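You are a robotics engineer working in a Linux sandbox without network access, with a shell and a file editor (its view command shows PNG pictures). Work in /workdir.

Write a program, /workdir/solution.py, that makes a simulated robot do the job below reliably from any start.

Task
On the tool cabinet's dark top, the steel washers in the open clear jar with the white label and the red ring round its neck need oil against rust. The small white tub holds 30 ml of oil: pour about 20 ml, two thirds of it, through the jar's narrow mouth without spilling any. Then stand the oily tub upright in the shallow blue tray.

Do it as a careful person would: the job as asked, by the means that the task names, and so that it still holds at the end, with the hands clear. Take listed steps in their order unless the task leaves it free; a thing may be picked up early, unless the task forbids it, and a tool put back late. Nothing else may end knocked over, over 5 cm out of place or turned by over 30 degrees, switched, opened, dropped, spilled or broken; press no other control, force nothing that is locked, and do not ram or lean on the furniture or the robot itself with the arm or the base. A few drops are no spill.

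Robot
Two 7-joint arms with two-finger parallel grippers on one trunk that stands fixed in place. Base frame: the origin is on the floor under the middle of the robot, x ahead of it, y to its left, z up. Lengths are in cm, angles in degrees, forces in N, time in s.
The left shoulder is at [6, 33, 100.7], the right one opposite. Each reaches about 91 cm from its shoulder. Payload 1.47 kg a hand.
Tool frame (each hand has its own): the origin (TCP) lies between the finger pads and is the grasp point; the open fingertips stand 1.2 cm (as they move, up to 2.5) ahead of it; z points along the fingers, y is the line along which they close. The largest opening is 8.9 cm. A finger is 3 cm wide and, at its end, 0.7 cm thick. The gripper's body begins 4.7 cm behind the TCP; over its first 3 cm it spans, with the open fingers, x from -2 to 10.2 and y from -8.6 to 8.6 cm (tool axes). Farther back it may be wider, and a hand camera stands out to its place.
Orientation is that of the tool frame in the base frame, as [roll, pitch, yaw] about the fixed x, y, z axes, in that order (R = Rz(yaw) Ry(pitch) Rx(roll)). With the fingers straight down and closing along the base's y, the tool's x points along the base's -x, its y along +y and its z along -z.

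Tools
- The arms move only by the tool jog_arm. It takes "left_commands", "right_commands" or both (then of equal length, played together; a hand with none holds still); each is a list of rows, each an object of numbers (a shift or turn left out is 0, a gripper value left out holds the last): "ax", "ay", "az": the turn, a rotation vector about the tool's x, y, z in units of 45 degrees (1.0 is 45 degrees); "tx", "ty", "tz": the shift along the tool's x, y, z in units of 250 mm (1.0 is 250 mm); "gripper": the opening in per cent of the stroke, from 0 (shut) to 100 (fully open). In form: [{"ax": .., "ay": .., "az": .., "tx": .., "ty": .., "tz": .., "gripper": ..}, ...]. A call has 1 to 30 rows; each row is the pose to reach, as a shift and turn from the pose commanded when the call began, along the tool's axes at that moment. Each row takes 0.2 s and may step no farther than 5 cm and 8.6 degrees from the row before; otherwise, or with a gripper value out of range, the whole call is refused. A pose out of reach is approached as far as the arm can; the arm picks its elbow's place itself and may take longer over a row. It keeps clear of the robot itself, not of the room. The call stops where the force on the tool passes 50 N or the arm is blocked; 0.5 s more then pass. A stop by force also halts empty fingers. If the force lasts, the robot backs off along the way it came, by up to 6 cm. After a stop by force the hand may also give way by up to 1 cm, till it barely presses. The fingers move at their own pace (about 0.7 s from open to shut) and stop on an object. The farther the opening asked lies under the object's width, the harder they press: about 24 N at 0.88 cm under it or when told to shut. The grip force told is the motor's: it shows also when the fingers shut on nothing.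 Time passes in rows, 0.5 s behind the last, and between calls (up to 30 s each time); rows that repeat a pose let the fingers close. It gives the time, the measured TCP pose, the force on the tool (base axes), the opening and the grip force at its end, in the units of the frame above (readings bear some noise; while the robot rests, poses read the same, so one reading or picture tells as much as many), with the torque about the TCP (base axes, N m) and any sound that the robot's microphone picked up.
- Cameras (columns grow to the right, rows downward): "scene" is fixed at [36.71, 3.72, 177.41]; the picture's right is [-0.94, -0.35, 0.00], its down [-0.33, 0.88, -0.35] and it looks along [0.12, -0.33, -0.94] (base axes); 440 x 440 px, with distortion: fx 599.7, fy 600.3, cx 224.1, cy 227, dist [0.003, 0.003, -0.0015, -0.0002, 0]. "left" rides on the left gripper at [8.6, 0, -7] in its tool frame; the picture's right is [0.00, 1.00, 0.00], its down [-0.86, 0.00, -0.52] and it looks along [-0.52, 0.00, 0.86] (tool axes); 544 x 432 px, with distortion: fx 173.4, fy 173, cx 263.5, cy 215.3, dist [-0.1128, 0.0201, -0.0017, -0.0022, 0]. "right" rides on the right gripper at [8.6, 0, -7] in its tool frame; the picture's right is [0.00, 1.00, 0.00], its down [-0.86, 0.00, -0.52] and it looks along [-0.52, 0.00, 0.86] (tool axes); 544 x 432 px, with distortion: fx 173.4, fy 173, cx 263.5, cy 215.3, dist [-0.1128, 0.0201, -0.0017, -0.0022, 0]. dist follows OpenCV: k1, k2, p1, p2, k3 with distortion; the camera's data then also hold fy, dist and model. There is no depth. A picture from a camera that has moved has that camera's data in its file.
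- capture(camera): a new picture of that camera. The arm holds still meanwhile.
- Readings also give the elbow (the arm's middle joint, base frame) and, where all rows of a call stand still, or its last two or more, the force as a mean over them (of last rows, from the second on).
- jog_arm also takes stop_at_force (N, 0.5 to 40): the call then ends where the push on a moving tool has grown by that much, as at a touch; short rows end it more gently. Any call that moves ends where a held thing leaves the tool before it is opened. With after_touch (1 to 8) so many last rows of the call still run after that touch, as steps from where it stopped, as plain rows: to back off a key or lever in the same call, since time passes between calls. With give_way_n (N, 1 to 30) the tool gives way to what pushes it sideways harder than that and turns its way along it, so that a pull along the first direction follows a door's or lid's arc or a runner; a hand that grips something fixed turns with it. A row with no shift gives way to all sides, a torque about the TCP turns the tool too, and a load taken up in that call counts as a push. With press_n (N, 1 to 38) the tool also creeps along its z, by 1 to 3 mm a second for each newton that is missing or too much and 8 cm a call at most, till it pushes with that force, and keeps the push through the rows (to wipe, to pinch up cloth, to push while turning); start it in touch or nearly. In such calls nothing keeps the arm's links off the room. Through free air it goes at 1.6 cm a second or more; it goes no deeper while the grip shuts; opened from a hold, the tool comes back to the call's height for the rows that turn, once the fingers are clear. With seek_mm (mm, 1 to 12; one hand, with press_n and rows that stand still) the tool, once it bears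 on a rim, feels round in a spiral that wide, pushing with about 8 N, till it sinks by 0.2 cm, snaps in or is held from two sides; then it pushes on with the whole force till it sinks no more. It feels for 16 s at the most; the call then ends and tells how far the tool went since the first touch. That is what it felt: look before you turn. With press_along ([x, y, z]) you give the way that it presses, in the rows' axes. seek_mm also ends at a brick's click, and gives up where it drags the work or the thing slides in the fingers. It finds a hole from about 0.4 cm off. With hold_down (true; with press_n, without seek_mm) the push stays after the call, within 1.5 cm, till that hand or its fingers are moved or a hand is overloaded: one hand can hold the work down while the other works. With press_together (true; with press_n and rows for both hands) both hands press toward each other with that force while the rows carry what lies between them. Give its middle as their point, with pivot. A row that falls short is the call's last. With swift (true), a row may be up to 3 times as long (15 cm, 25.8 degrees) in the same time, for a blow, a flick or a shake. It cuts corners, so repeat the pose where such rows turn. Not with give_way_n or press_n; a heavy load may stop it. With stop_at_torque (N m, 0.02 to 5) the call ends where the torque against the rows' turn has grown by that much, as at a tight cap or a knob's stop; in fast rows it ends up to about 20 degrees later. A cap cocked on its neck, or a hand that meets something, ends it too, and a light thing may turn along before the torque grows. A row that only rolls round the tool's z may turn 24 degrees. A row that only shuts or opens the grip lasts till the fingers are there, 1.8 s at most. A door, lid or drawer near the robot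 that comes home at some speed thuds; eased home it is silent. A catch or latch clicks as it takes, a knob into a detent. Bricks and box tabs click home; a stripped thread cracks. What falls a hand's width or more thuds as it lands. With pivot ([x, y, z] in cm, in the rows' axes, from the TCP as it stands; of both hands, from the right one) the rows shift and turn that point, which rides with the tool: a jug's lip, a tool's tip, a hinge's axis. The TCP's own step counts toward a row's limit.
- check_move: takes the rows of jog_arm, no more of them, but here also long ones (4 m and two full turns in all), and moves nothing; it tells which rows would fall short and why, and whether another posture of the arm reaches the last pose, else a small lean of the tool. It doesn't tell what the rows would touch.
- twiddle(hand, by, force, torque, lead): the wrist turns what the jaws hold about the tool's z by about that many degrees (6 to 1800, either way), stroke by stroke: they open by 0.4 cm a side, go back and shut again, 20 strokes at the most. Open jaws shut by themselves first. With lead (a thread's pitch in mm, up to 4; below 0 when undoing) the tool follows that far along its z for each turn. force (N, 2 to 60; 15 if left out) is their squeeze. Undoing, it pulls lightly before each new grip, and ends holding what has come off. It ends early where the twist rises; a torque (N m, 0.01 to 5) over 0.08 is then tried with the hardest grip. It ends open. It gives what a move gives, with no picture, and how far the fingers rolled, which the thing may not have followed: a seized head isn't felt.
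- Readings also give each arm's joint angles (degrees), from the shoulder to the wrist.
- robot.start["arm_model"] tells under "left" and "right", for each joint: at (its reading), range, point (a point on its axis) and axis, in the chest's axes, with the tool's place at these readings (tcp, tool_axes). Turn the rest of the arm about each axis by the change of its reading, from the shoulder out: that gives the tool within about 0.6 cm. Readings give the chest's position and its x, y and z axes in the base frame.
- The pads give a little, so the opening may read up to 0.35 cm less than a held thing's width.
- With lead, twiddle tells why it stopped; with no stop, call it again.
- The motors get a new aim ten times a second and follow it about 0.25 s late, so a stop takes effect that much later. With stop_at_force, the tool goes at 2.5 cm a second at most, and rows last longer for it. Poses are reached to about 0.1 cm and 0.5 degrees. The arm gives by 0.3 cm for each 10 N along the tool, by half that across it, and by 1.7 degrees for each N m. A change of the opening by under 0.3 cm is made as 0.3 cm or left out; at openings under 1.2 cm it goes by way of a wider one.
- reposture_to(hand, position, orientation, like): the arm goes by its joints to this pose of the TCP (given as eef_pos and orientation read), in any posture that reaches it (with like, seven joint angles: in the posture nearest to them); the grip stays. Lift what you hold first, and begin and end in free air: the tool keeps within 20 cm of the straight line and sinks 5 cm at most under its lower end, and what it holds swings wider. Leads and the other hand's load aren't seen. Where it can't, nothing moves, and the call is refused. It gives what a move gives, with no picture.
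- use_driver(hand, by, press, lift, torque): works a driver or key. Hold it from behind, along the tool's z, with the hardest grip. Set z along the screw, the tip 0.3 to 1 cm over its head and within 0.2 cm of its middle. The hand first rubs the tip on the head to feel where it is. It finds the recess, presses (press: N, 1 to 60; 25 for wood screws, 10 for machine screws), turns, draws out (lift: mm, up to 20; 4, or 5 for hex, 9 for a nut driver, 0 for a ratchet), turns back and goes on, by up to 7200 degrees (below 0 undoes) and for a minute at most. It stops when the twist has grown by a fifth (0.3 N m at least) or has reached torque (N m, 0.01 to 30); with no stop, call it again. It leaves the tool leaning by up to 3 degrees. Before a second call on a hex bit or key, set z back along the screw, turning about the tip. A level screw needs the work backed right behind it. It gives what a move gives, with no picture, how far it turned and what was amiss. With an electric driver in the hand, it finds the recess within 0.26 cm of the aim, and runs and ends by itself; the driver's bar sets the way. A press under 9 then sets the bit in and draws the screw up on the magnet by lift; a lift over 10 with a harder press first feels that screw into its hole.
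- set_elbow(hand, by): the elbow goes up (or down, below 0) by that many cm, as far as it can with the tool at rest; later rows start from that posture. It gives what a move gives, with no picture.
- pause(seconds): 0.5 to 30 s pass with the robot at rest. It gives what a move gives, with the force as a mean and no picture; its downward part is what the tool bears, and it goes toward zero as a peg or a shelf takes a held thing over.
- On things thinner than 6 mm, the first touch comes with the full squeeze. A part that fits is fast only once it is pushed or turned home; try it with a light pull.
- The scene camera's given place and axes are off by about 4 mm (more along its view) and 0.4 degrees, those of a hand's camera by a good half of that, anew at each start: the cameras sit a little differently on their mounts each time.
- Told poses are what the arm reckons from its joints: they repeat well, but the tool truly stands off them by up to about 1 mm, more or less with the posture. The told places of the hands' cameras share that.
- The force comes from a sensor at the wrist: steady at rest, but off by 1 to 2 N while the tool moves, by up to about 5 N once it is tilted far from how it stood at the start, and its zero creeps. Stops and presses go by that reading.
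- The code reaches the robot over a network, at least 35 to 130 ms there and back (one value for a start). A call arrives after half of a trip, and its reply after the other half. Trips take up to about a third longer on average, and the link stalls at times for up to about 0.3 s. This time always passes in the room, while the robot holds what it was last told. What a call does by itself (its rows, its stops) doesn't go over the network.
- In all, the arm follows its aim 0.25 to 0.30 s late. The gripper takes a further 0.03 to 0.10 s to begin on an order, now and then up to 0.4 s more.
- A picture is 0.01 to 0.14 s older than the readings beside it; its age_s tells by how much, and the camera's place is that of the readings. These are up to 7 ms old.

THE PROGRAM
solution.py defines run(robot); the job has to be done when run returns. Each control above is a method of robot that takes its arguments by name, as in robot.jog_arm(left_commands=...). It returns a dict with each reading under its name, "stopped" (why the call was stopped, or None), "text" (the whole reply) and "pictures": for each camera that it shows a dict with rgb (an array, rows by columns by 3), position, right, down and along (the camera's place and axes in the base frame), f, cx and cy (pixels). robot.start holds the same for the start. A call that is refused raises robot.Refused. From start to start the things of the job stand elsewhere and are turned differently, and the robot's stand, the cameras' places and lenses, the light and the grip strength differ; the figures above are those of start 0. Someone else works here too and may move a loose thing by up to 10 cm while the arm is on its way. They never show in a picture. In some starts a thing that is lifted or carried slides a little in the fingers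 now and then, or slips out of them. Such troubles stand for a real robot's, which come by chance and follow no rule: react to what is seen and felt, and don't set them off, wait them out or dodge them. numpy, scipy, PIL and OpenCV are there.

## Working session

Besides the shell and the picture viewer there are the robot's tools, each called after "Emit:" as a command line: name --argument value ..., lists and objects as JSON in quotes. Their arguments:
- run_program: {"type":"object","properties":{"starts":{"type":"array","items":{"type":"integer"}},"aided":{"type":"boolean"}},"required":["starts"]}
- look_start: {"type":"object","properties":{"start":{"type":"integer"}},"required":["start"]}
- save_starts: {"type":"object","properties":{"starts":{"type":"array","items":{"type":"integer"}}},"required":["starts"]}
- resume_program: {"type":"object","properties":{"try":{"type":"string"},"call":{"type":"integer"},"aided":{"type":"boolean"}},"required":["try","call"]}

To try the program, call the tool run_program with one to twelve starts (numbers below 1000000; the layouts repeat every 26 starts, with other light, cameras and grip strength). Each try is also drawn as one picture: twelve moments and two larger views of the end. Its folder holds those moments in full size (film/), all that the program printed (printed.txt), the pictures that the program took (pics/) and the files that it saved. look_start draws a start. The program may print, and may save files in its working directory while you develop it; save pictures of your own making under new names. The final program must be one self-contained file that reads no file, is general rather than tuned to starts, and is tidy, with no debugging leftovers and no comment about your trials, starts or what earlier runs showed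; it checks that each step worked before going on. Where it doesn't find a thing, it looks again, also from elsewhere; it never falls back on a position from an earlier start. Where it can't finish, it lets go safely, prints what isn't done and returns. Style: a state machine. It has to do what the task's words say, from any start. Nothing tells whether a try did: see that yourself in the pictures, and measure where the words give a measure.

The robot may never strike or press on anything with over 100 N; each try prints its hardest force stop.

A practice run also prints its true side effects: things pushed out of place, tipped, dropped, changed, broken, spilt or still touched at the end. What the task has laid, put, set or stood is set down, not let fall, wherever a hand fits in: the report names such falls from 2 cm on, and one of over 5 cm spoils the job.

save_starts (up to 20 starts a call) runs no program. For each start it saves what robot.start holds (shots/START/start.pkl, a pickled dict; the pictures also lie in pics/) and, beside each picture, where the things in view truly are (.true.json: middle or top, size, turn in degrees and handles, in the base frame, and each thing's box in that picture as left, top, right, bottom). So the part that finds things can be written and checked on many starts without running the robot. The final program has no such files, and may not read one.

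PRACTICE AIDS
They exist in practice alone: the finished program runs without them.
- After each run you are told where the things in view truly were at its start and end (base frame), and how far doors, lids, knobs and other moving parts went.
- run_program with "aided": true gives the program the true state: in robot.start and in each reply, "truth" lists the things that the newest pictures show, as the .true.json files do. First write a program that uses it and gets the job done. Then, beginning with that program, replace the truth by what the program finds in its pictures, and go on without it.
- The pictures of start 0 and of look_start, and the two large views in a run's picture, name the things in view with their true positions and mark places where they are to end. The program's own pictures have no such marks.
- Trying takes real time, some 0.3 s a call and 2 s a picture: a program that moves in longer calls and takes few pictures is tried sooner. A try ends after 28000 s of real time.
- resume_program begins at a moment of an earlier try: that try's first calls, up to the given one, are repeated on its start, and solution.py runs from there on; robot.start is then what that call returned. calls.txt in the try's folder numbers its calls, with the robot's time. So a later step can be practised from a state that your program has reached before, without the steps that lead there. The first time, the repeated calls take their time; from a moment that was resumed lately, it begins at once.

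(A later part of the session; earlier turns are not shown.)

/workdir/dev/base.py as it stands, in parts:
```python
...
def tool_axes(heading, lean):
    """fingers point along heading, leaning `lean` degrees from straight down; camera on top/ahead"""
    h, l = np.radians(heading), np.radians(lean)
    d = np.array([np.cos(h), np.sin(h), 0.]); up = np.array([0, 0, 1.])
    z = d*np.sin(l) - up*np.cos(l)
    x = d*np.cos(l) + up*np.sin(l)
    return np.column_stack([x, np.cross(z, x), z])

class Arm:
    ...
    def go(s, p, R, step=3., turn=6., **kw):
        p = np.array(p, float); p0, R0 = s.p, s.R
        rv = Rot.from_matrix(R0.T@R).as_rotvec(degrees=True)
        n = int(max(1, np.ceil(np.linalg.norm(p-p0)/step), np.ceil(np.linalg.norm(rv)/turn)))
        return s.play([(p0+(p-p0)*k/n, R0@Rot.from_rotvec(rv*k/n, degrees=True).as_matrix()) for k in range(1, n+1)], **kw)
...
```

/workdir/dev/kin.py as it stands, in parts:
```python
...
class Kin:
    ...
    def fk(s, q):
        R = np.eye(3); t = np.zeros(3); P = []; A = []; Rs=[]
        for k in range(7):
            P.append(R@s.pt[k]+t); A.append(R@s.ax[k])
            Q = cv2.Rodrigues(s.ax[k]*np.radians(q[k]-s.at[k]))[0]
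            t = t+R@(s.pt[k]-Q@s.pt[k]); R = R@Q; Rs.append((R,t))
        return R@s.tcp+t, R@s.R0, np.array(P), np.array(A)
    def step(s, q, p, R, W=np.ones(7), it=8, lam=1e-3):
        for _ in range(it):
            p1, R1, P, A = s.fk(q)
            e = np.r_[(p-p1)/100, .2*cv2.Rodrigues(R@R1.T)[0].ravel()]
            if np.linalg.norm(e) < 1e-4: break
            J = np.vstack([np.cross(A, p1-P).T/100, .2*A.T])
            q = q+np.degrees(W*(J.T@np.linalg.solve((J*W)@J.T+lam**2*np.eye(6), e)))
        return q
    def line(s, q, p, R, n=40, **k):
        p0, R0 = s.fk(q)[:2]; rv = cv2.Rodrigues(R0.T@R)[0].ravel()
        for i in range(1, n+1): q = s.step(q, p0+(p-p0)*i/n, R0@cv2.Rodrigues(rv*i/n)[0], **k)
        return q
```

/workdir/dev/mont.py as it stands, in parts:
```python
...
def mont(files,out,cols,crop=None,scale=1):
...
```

View /workdir/pics/m0.png

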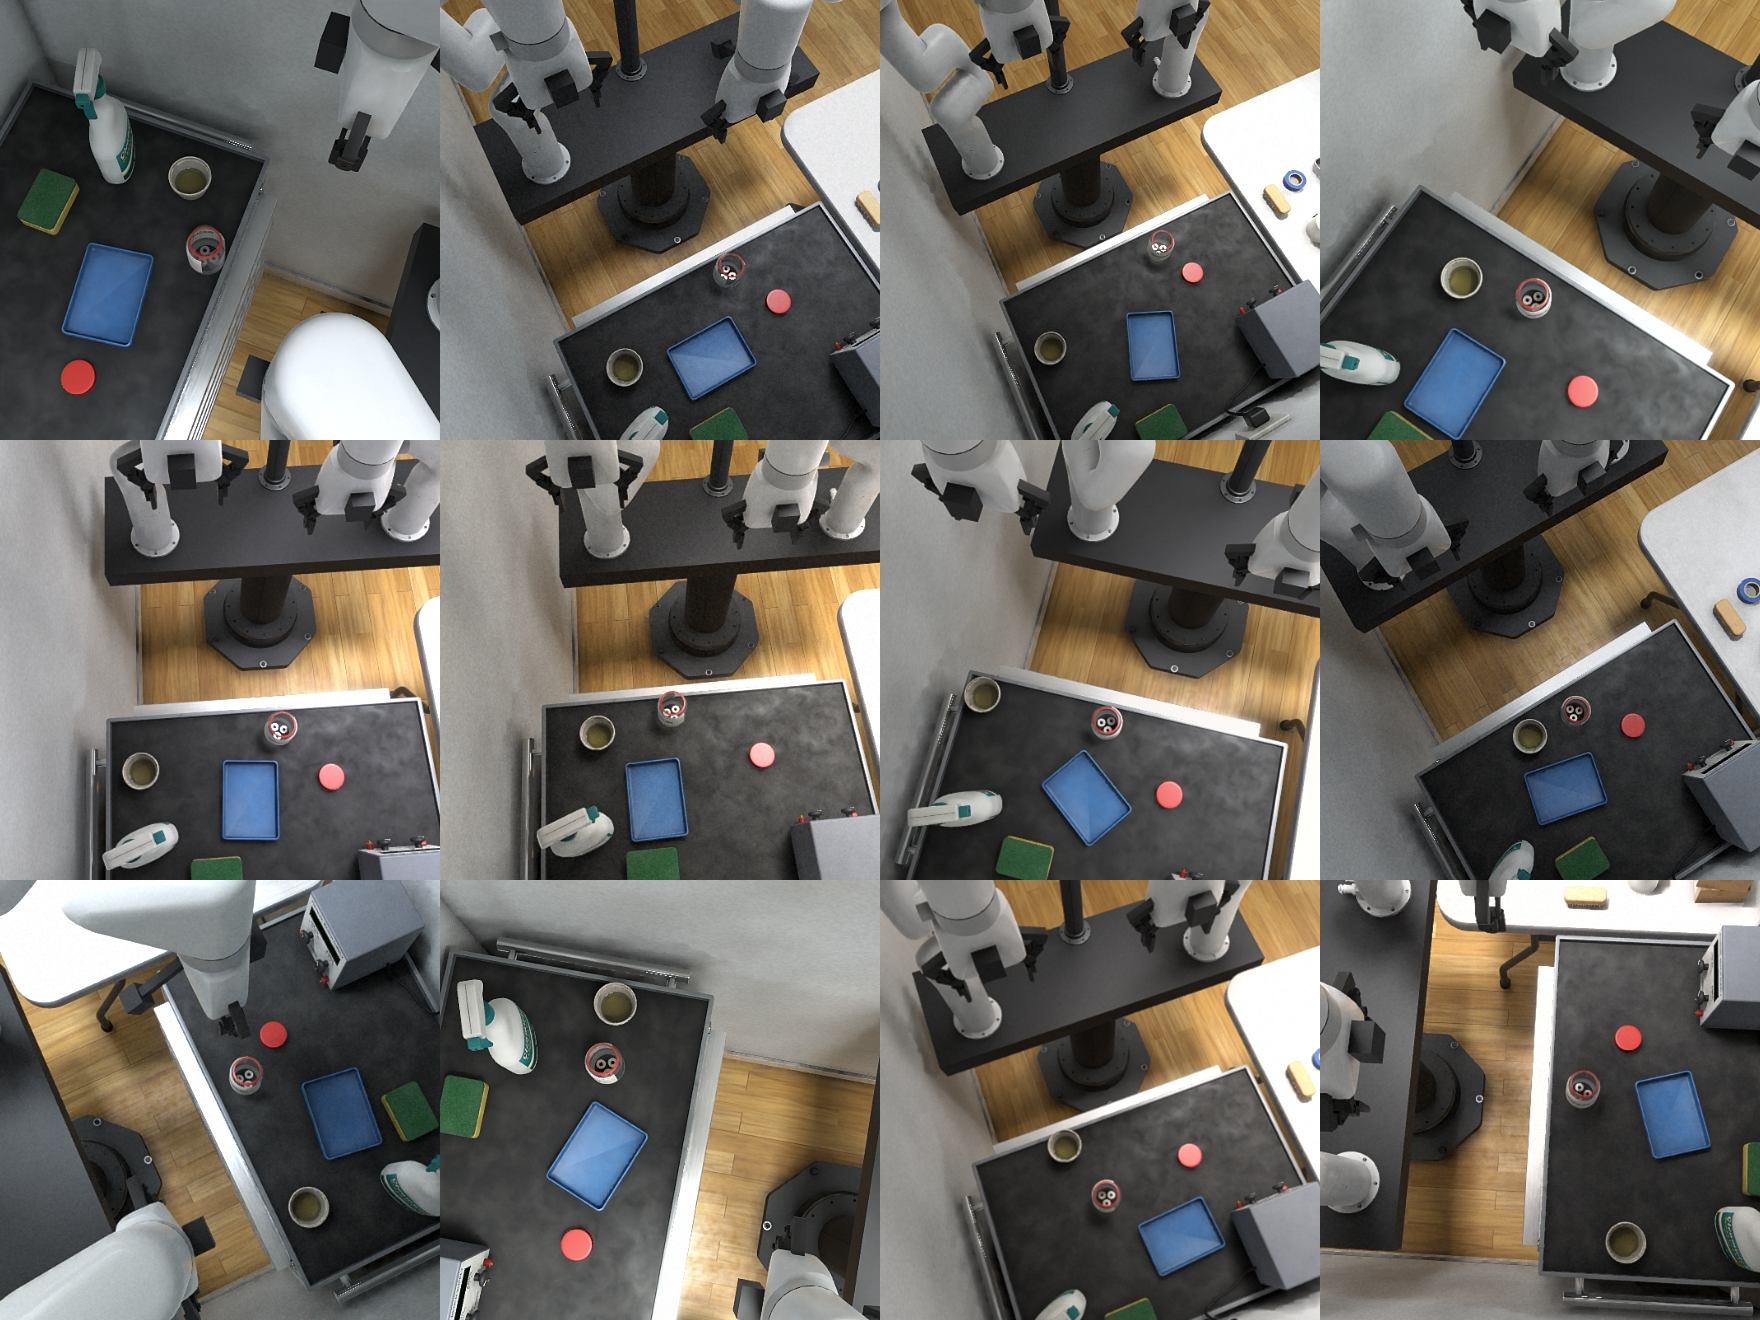

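```bash
cd /workdir; cat > /tmp/v.py <<'E'
import sys; sys.path.insert(0,'/workdir/dev')
from base import *; from mont import mont
for run in ['017_start16','015_start19','012_start19']:
    L=pickle.load(open(f'runs/{run}/log.pkl','rb'))
    print(run,[(r['tag'],r['cam']) for r in L])
L=pickle.load(open('runs/017_start16/log.pkl','rb'))
ims=[r['pictures']['right']['rgb'] for r in L if r['cam']=='right']
mont(ims[:16],'pics/a.png',4,crop=(130,90,400,370),scale=1.6)
E
python /tmp/v.py; cat dev/exp5.py
```

```text
017_start16 [('side', 'right'), ('side5', 'right'), ('side8', 'right'), ('hover', 'right'), ('pre', 'right'), ('grip', 'right'), ('0', 'right'), ('20', 'right'), ('30', 'right'), ('38', 'right'), ('50', 'right'), ('50b38', 'right'), ('56', 'right'), ('56b38', 'right'), ('62', 'right'), ('62b38', 'right'), ('68', 'right'), ('68b38', 'right'), ('95', 'right'), ('empty', 'right')]
015_start19 [('0', 'right'), ('0', 'left'), ('35', 'right'), ('end', 'right'), ('end', 'left'), ('hold', 'right'), ('hold', 'left'), ('b35', 'right'), ('b0', 'right'), ('b0', 'left'), ('b0', 'scene')]

def run(robot):
    T = {t['name']: t for t in robot.start['truth']}
    a = Arm(robot, 'right'); b = Arm(robot, 'left')
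    tub = np.array(T['tub']['centre'])
    log = []
    def shot(tag, c='right'):
        r = robot.capture(camera=c); r['tag'] = tag; r['cam'] = c; r['ra'] = a.r; log.append(r)
    def cam_to(arm, c, R):
        arm.go(np.array(c)-R@[8.6, 0, -7], R); print(arm.p, arm.r['right_joint angles'])
    b.go([32, 32, 120], b.R)
    if SIDE:
        cam_to(a, tub+[-10, 0, 14], under(0, 35))
        cam_to(a, tub+[-10, 0, 2.3], under(0, 45)); shot('side')
        cam_to(a, tub+[-9, 0, 5], under(0, 40)); shot('side5')
        cam_to(a, tub+[-6, 0, 8], under(0, 20)); shot('side8')
    a.go([42, -22, 115], a.R)
    a.r = robot.reposture_to(hand='right', position=[45, -22, 112], orientation=list(Rot.from_matrix(tool_axes(10, 25)).as_euler('xyz', degrees=True)), like=[-10, -33, 25, 128, 11, 65, -12])
    print(a.r['text'])
    R = tool_axes(10, 45)
    g = tub+[0,0,1.3]
    a.go(g+[0,0,5]-R[:,2]*5, R); shot('hover')
    a.go(g, R, step=1.5); a.go(g, R); shot('pre')
    a.grip(65); shot('grip')
    a.go(g+[6,0,6], R, step=1.5); robot.pause(seconds=2); shot('0')
    for th in (20, 30, 38, 50, 56, 62, 68):
        a.go(g+[6,0,6], tool_axes(10, 45-th), turn=1.5); a.r = robot.pause(seconds=3); shot(f'{th}')
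        if th >= 50:
            a.go(g+[6,0,6], tool_axes(10, 45-38), turn=3); a.r = robot.pause(seconds=2); shot(f'{th}b38')
    a.go(g+[6,0,6], tool_axes(10, 45-95), turn=3); a.r = robot.pause(seconds=3); shot('95'); print(a.r['right_orientation'])
    a.go(g+[6,0,6], R, turn=4); a.r = robot.pause(seconds=1); shot('empty')
    pickle.dump(log, open('log.pkl', 'wb'))Traceback (most recent call last):
  File "/tmp/v.py", line 4, in <module>
    L=pickle.load(open(f'runs/{run}/log.pkl','rb'))
                  ~~~~^^^^^^^^^^^^^^^^^^^^^^^^^^^^
FileNotFoundError: [Errno 2] No such file or directory: 'runs/012_start19/log.pkl'
```

View /workdir/pics/a.png

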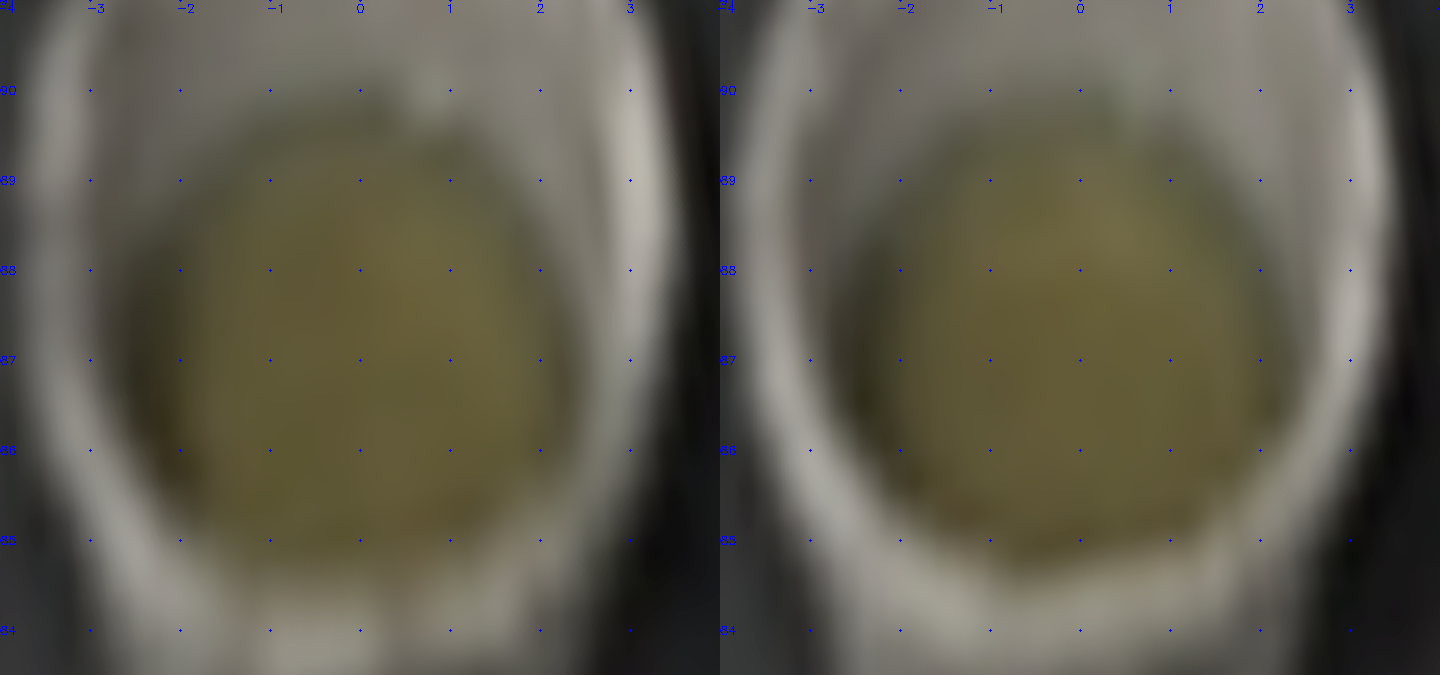

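```bash
cd /workdir; cat > /tmp/v.py <<'E'
import sys; sys.path.insert(0,'/workdir/dev')
from base import *; from mont import mont
L=pickle.load(open('runs/017_start16/log.pkl','rb'))
ims=[r['pictures']['right']['rgb'] for r in L if r['cam']=='right']
mont(ims[4:20],'pics/a.png',4,crop=(150,110,380,340),scale=1.7)
L=pickle.load(open('runs/015_start19/log.pkl','rb'))
ims=[r['pictures']['right']['rgb'] for r in L if r['cam']=='right']
mont(ims,'pics/b.png',3)
E
python /tmp/v.py
```

```text
(no output)
```

View /workdir/pics/a.png

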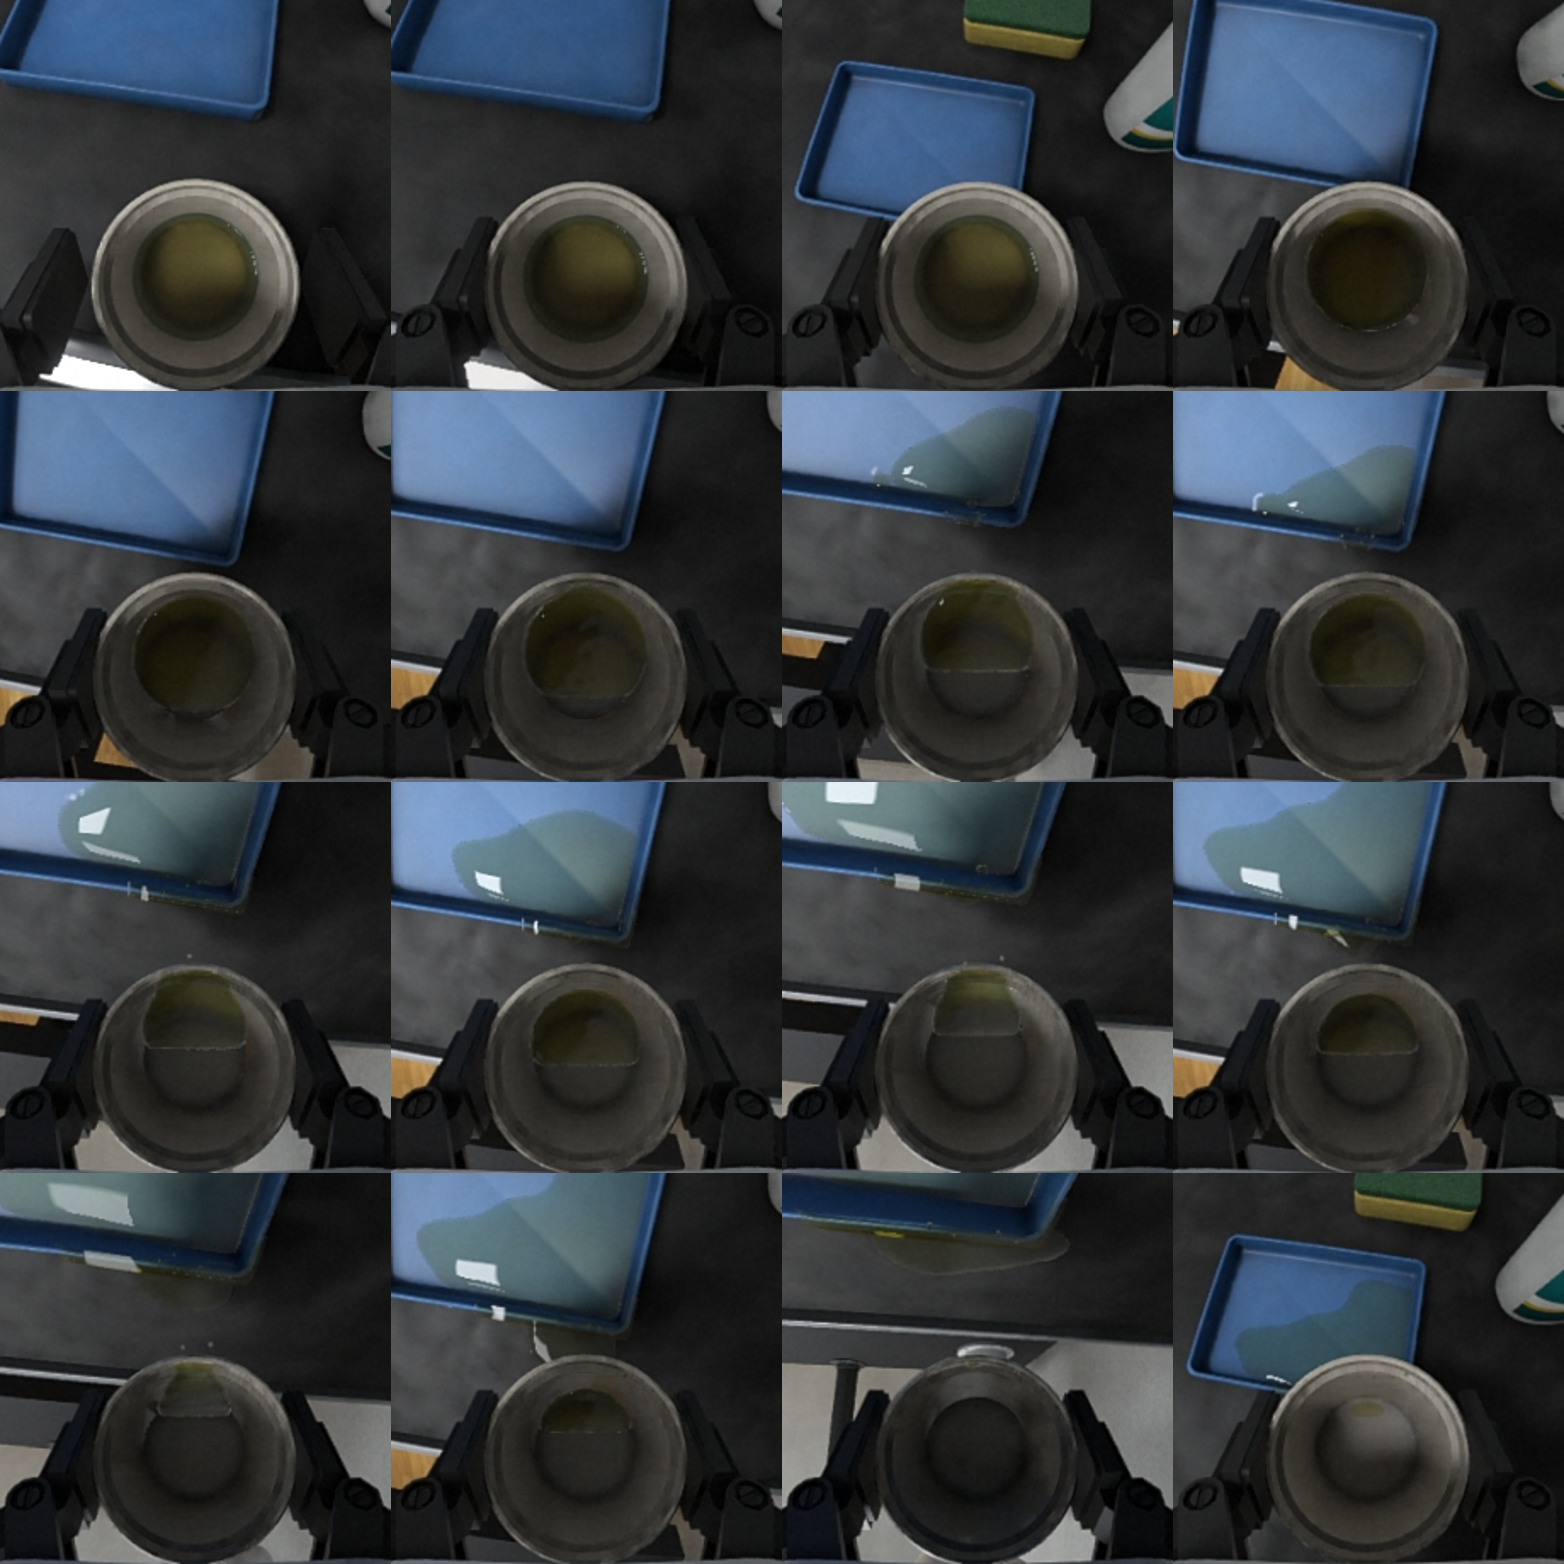

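View /workdir/pics/b.png

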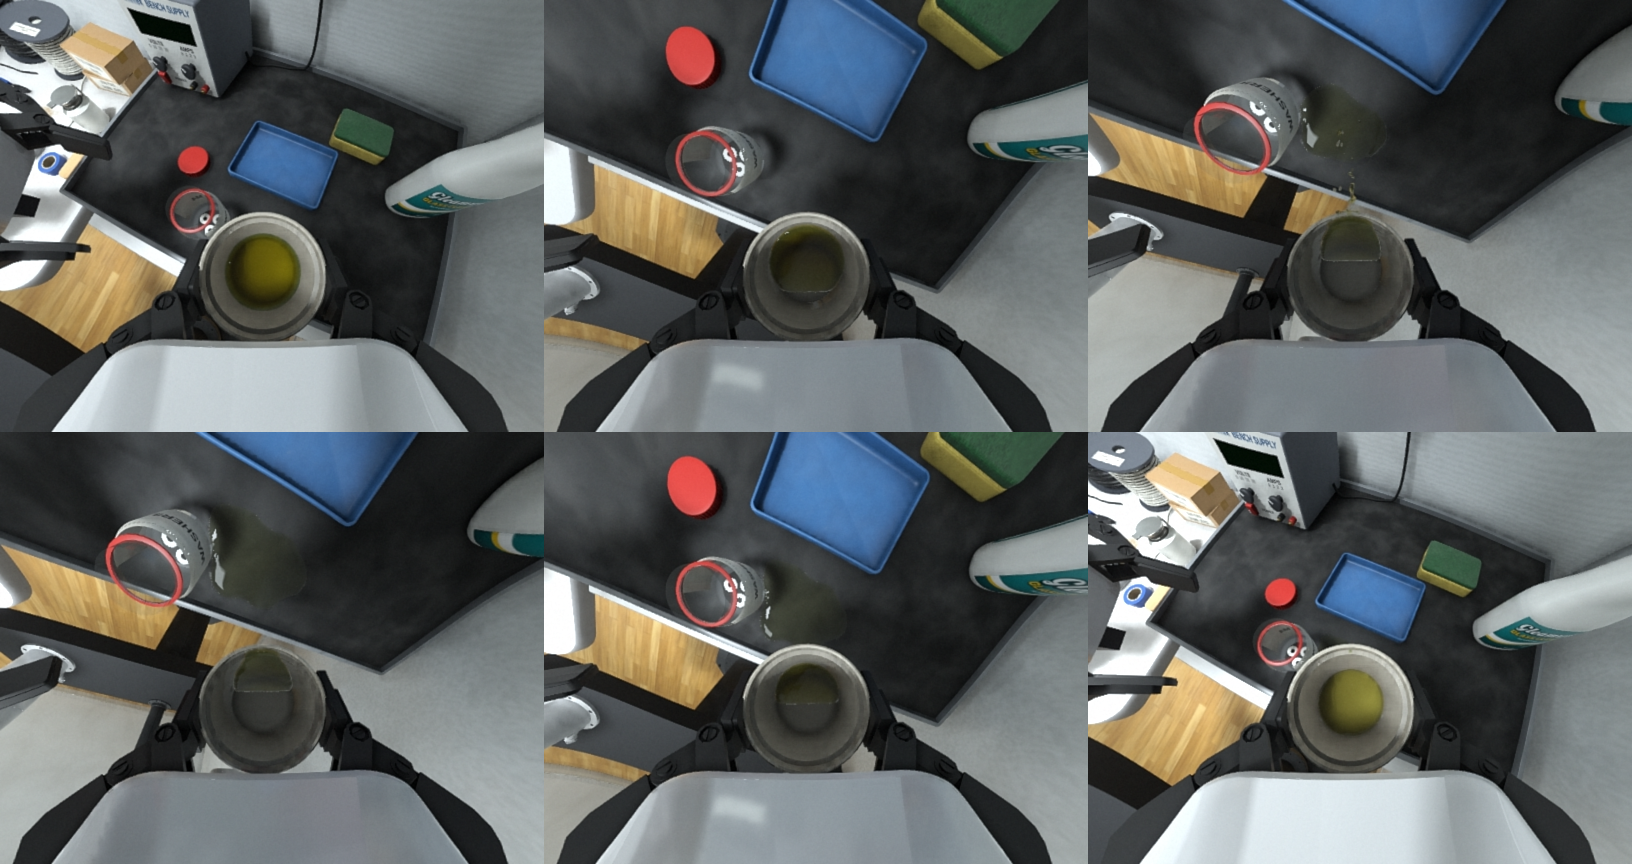

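```bash
cd /workdir; cat > /tmp/k.py <<'E'
import sys; sys.path.insert(0,'/workdir/dev')
from kin import *
np.set_printoptions(precision=1,suppress=True,linewidth=200)
d=pickle.load(open('shots/0/start.pkl','rb')); print(d.keys()); print(d['text'][:300])
K=Kin(d); print(K.lim.T)
q=np.array([-13.8,-36.9,22.6,130.6,16.8,59.3,-7.8])
p,R,P,A=K.fk(q); print(p); print(P); print(A); print('tool frame',(P-p)@R)
for like in ([-10,-33,25,128,11,65,-12],[0,-33,10,128,11,65,-12],[15,-33,-5,128,11,65,-12],[30,-33,-20,128,0,65,-12]):
    q=K.step(np.array(like,float),np.array([45,-22,112.]),tool_axes(10,25),it=30)
    p,R,P,A=K.fk(q); print(q,P[3],P[3]-8.5*A[3])
    for tgt,h in (([45,-5,112],20),([45,-30,112],0)):
        q2=K.line(q,np.array(tgt,float),tool_axes(h,25)); p,R,P,A=K.fk(q2); print('    ',q2,P[3]-8.5*A[3])
E
python /tmp/k.py
```

```text
dict_keys(['stopped', 'text', 'time_s', 'left_eef_pos', 'left_orientation', 'left_force', 'left_ft_torque', 'left_finger_gap', 'left_finger_force', 'left_joint angles', 'left_elbow', 'right_eef_pos', 'right_orientation', 'right_force', 'right_ft_torque', 'right_finger_gap', 'right_finger_force', 'right_joint angles', 'right_elbow', 'chest position', 'chest axes', 'pictures', 'arm_model'])
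time_s: 0.0
left_eef_pos: [31.95, -2.33, 115.37]
left_orientation: [180.0, 0.0, -180.0]
left_force: [0.0, 0.0, 0.0]
left_ft_torque: [0.0, 0.0, 0.0]
left_finger_gap: 8.87
left_finger_force: 0.1
left_joint angles: [48.4, -5.4, 4.9, 92.0, 0.5, 93.3, -126.7]
left_elbow: [7.3, 30.88, 130.4]
right_eef_pos
[[-175. -116. -175.   -3. -175.  -95. -175.]
 [ 175.  118.  175.  181.  175.  178.  175.]]
[ 45.1 -22.  112. ]
[[  6.  -33.  100.7]
 [  6.  -33.  100.7]
 [-11.1 -28.8 124.1]
 [ -6.8 -27.8 127.1]
 [ 27.8 -24.  131.1]
 [ 27.8 -24.  131.1]
 [ 38.8 -23.1 125.6]]
[[ 0.   0.   1. ]
 [ 0.2  1.   0. ]
 [-0.6  0.1  0.8]
 [-0.1  1.  -0.2]
 [ 1.   0.1 -0.1]
 [-0.1  1.   0.1]
 [ 0.4  0.1 -0.9]]
tool frame [[-41.3   4.1  -7. ]
 [-41.3   4.1  -7. ]
 [-45.9  -3.  -35. ]
 [-40.8  -3.3 -35.8]
 [ -7.5  -1.  -24.7]
 [ -7.5  -1.  -24.7]
 [ -0.   -0.  -15. ]]
[-12.2 -36.5  21.5 130.6  15.6  59.3  -6.8] [ -6.8 -28.3 127.2] [ -6.  -36.5 129. ]
     [-10.4 -24.8  40.3 118.5  13.6  56.4   5.5] [  1.8 -35.4 131.3]
     [-17.5 -38.2  16.6 132.6  12.8  59.7  -6.1] [ -7.7 -35.7 128.3]
[ -2.9 -34.8  14.9 130.9   9.3  58.1  -1.8] [ -6.5 -31.  127.7] [ -5.1 -39.3 128.9]
     [  0.3 -21.8  32.1 118.7   7.2  55.5  10.3] [  3.5 -37.4 131.3]
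     [ -8.3 -36.9  10.1 132.8   6.5  58.7  -1. ] [ -7.2 -38.6 128.1]
[  9.  -33.6   6.2 131.    1.6  57.5   4.4] [ -5.8 -34.3 128. ] [ -3.7 -42.5 128.5]
     [ 13.9 -19.4  21.1 118.8   0.5  55.1  15.2] [  5.3 -39.4 131. ]
     [  3.4 -36.2   1.7 132.9  -1.3  58.4   5.4] [ -6.4 -42.1 127.6]
[ 23.7 -33.4  -4.8 130.9  -7.7  57.9  11.8] [ -4.6 -38.1 128. ] [ -1.8 -46.1 127.7]
     [ 30.4 -18.    7.2 118.7  -6.3  55.4  20.2] [  7.3 -41.3 130.5]
     [ 17.8 -36.7  -8.8 132.7 -10.8  59.3  13.1] [ -4.9 -46.2 126.5]
```

```bash
cd /workdir; cat > dev/exp6.py <<'E'

def run(robot):
    a = Arm(robot, 'right'); b = Arm(robot, 'left')
    log = []
    def shot(tag, c='right'):
        r = robot.capture(camera=c); r['tag'] = tag; r['cam'] = c; r['ra'] = a.r; log.append(r); return r
    b.go([32, 32, 120], b.R, step=4.5)
    a.r = robot.reposture_to(hand='right', position=[45, -22, 112], orientation=list(Rot.from_matrix(tool_axes(10, 25)).as_euler('xyz', degrees=True)), like=[-15, -35, 25, 130, 16, 60, -8])
    if a.r['stopped']: print(a.r['text'])
    r = shot('A'); s = shot('A', 'scene')
    T = {t['name']: t for t in s['truth']+r['truth']}
    a.go([45, -4, 112], tool_axes(15, 25)); shot('B')
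    a.go([45, -32, 112], tool_axes(0, 25)); shot('C')
    tub = np.array(T['tub']['centre'])
    a.go([tub[0]-5, tub[1], 100], tool_axes(0, 45)); shot('hover'); shot('hover', 'scene')
    print(a.r['right_joint angles'], a.r['time_s'])
    pickle.dump(log, open('log.pkl', 'wb'))
E
cat dev/base.py dev/exp6.py > solution.py
```

```text
(no output)
```

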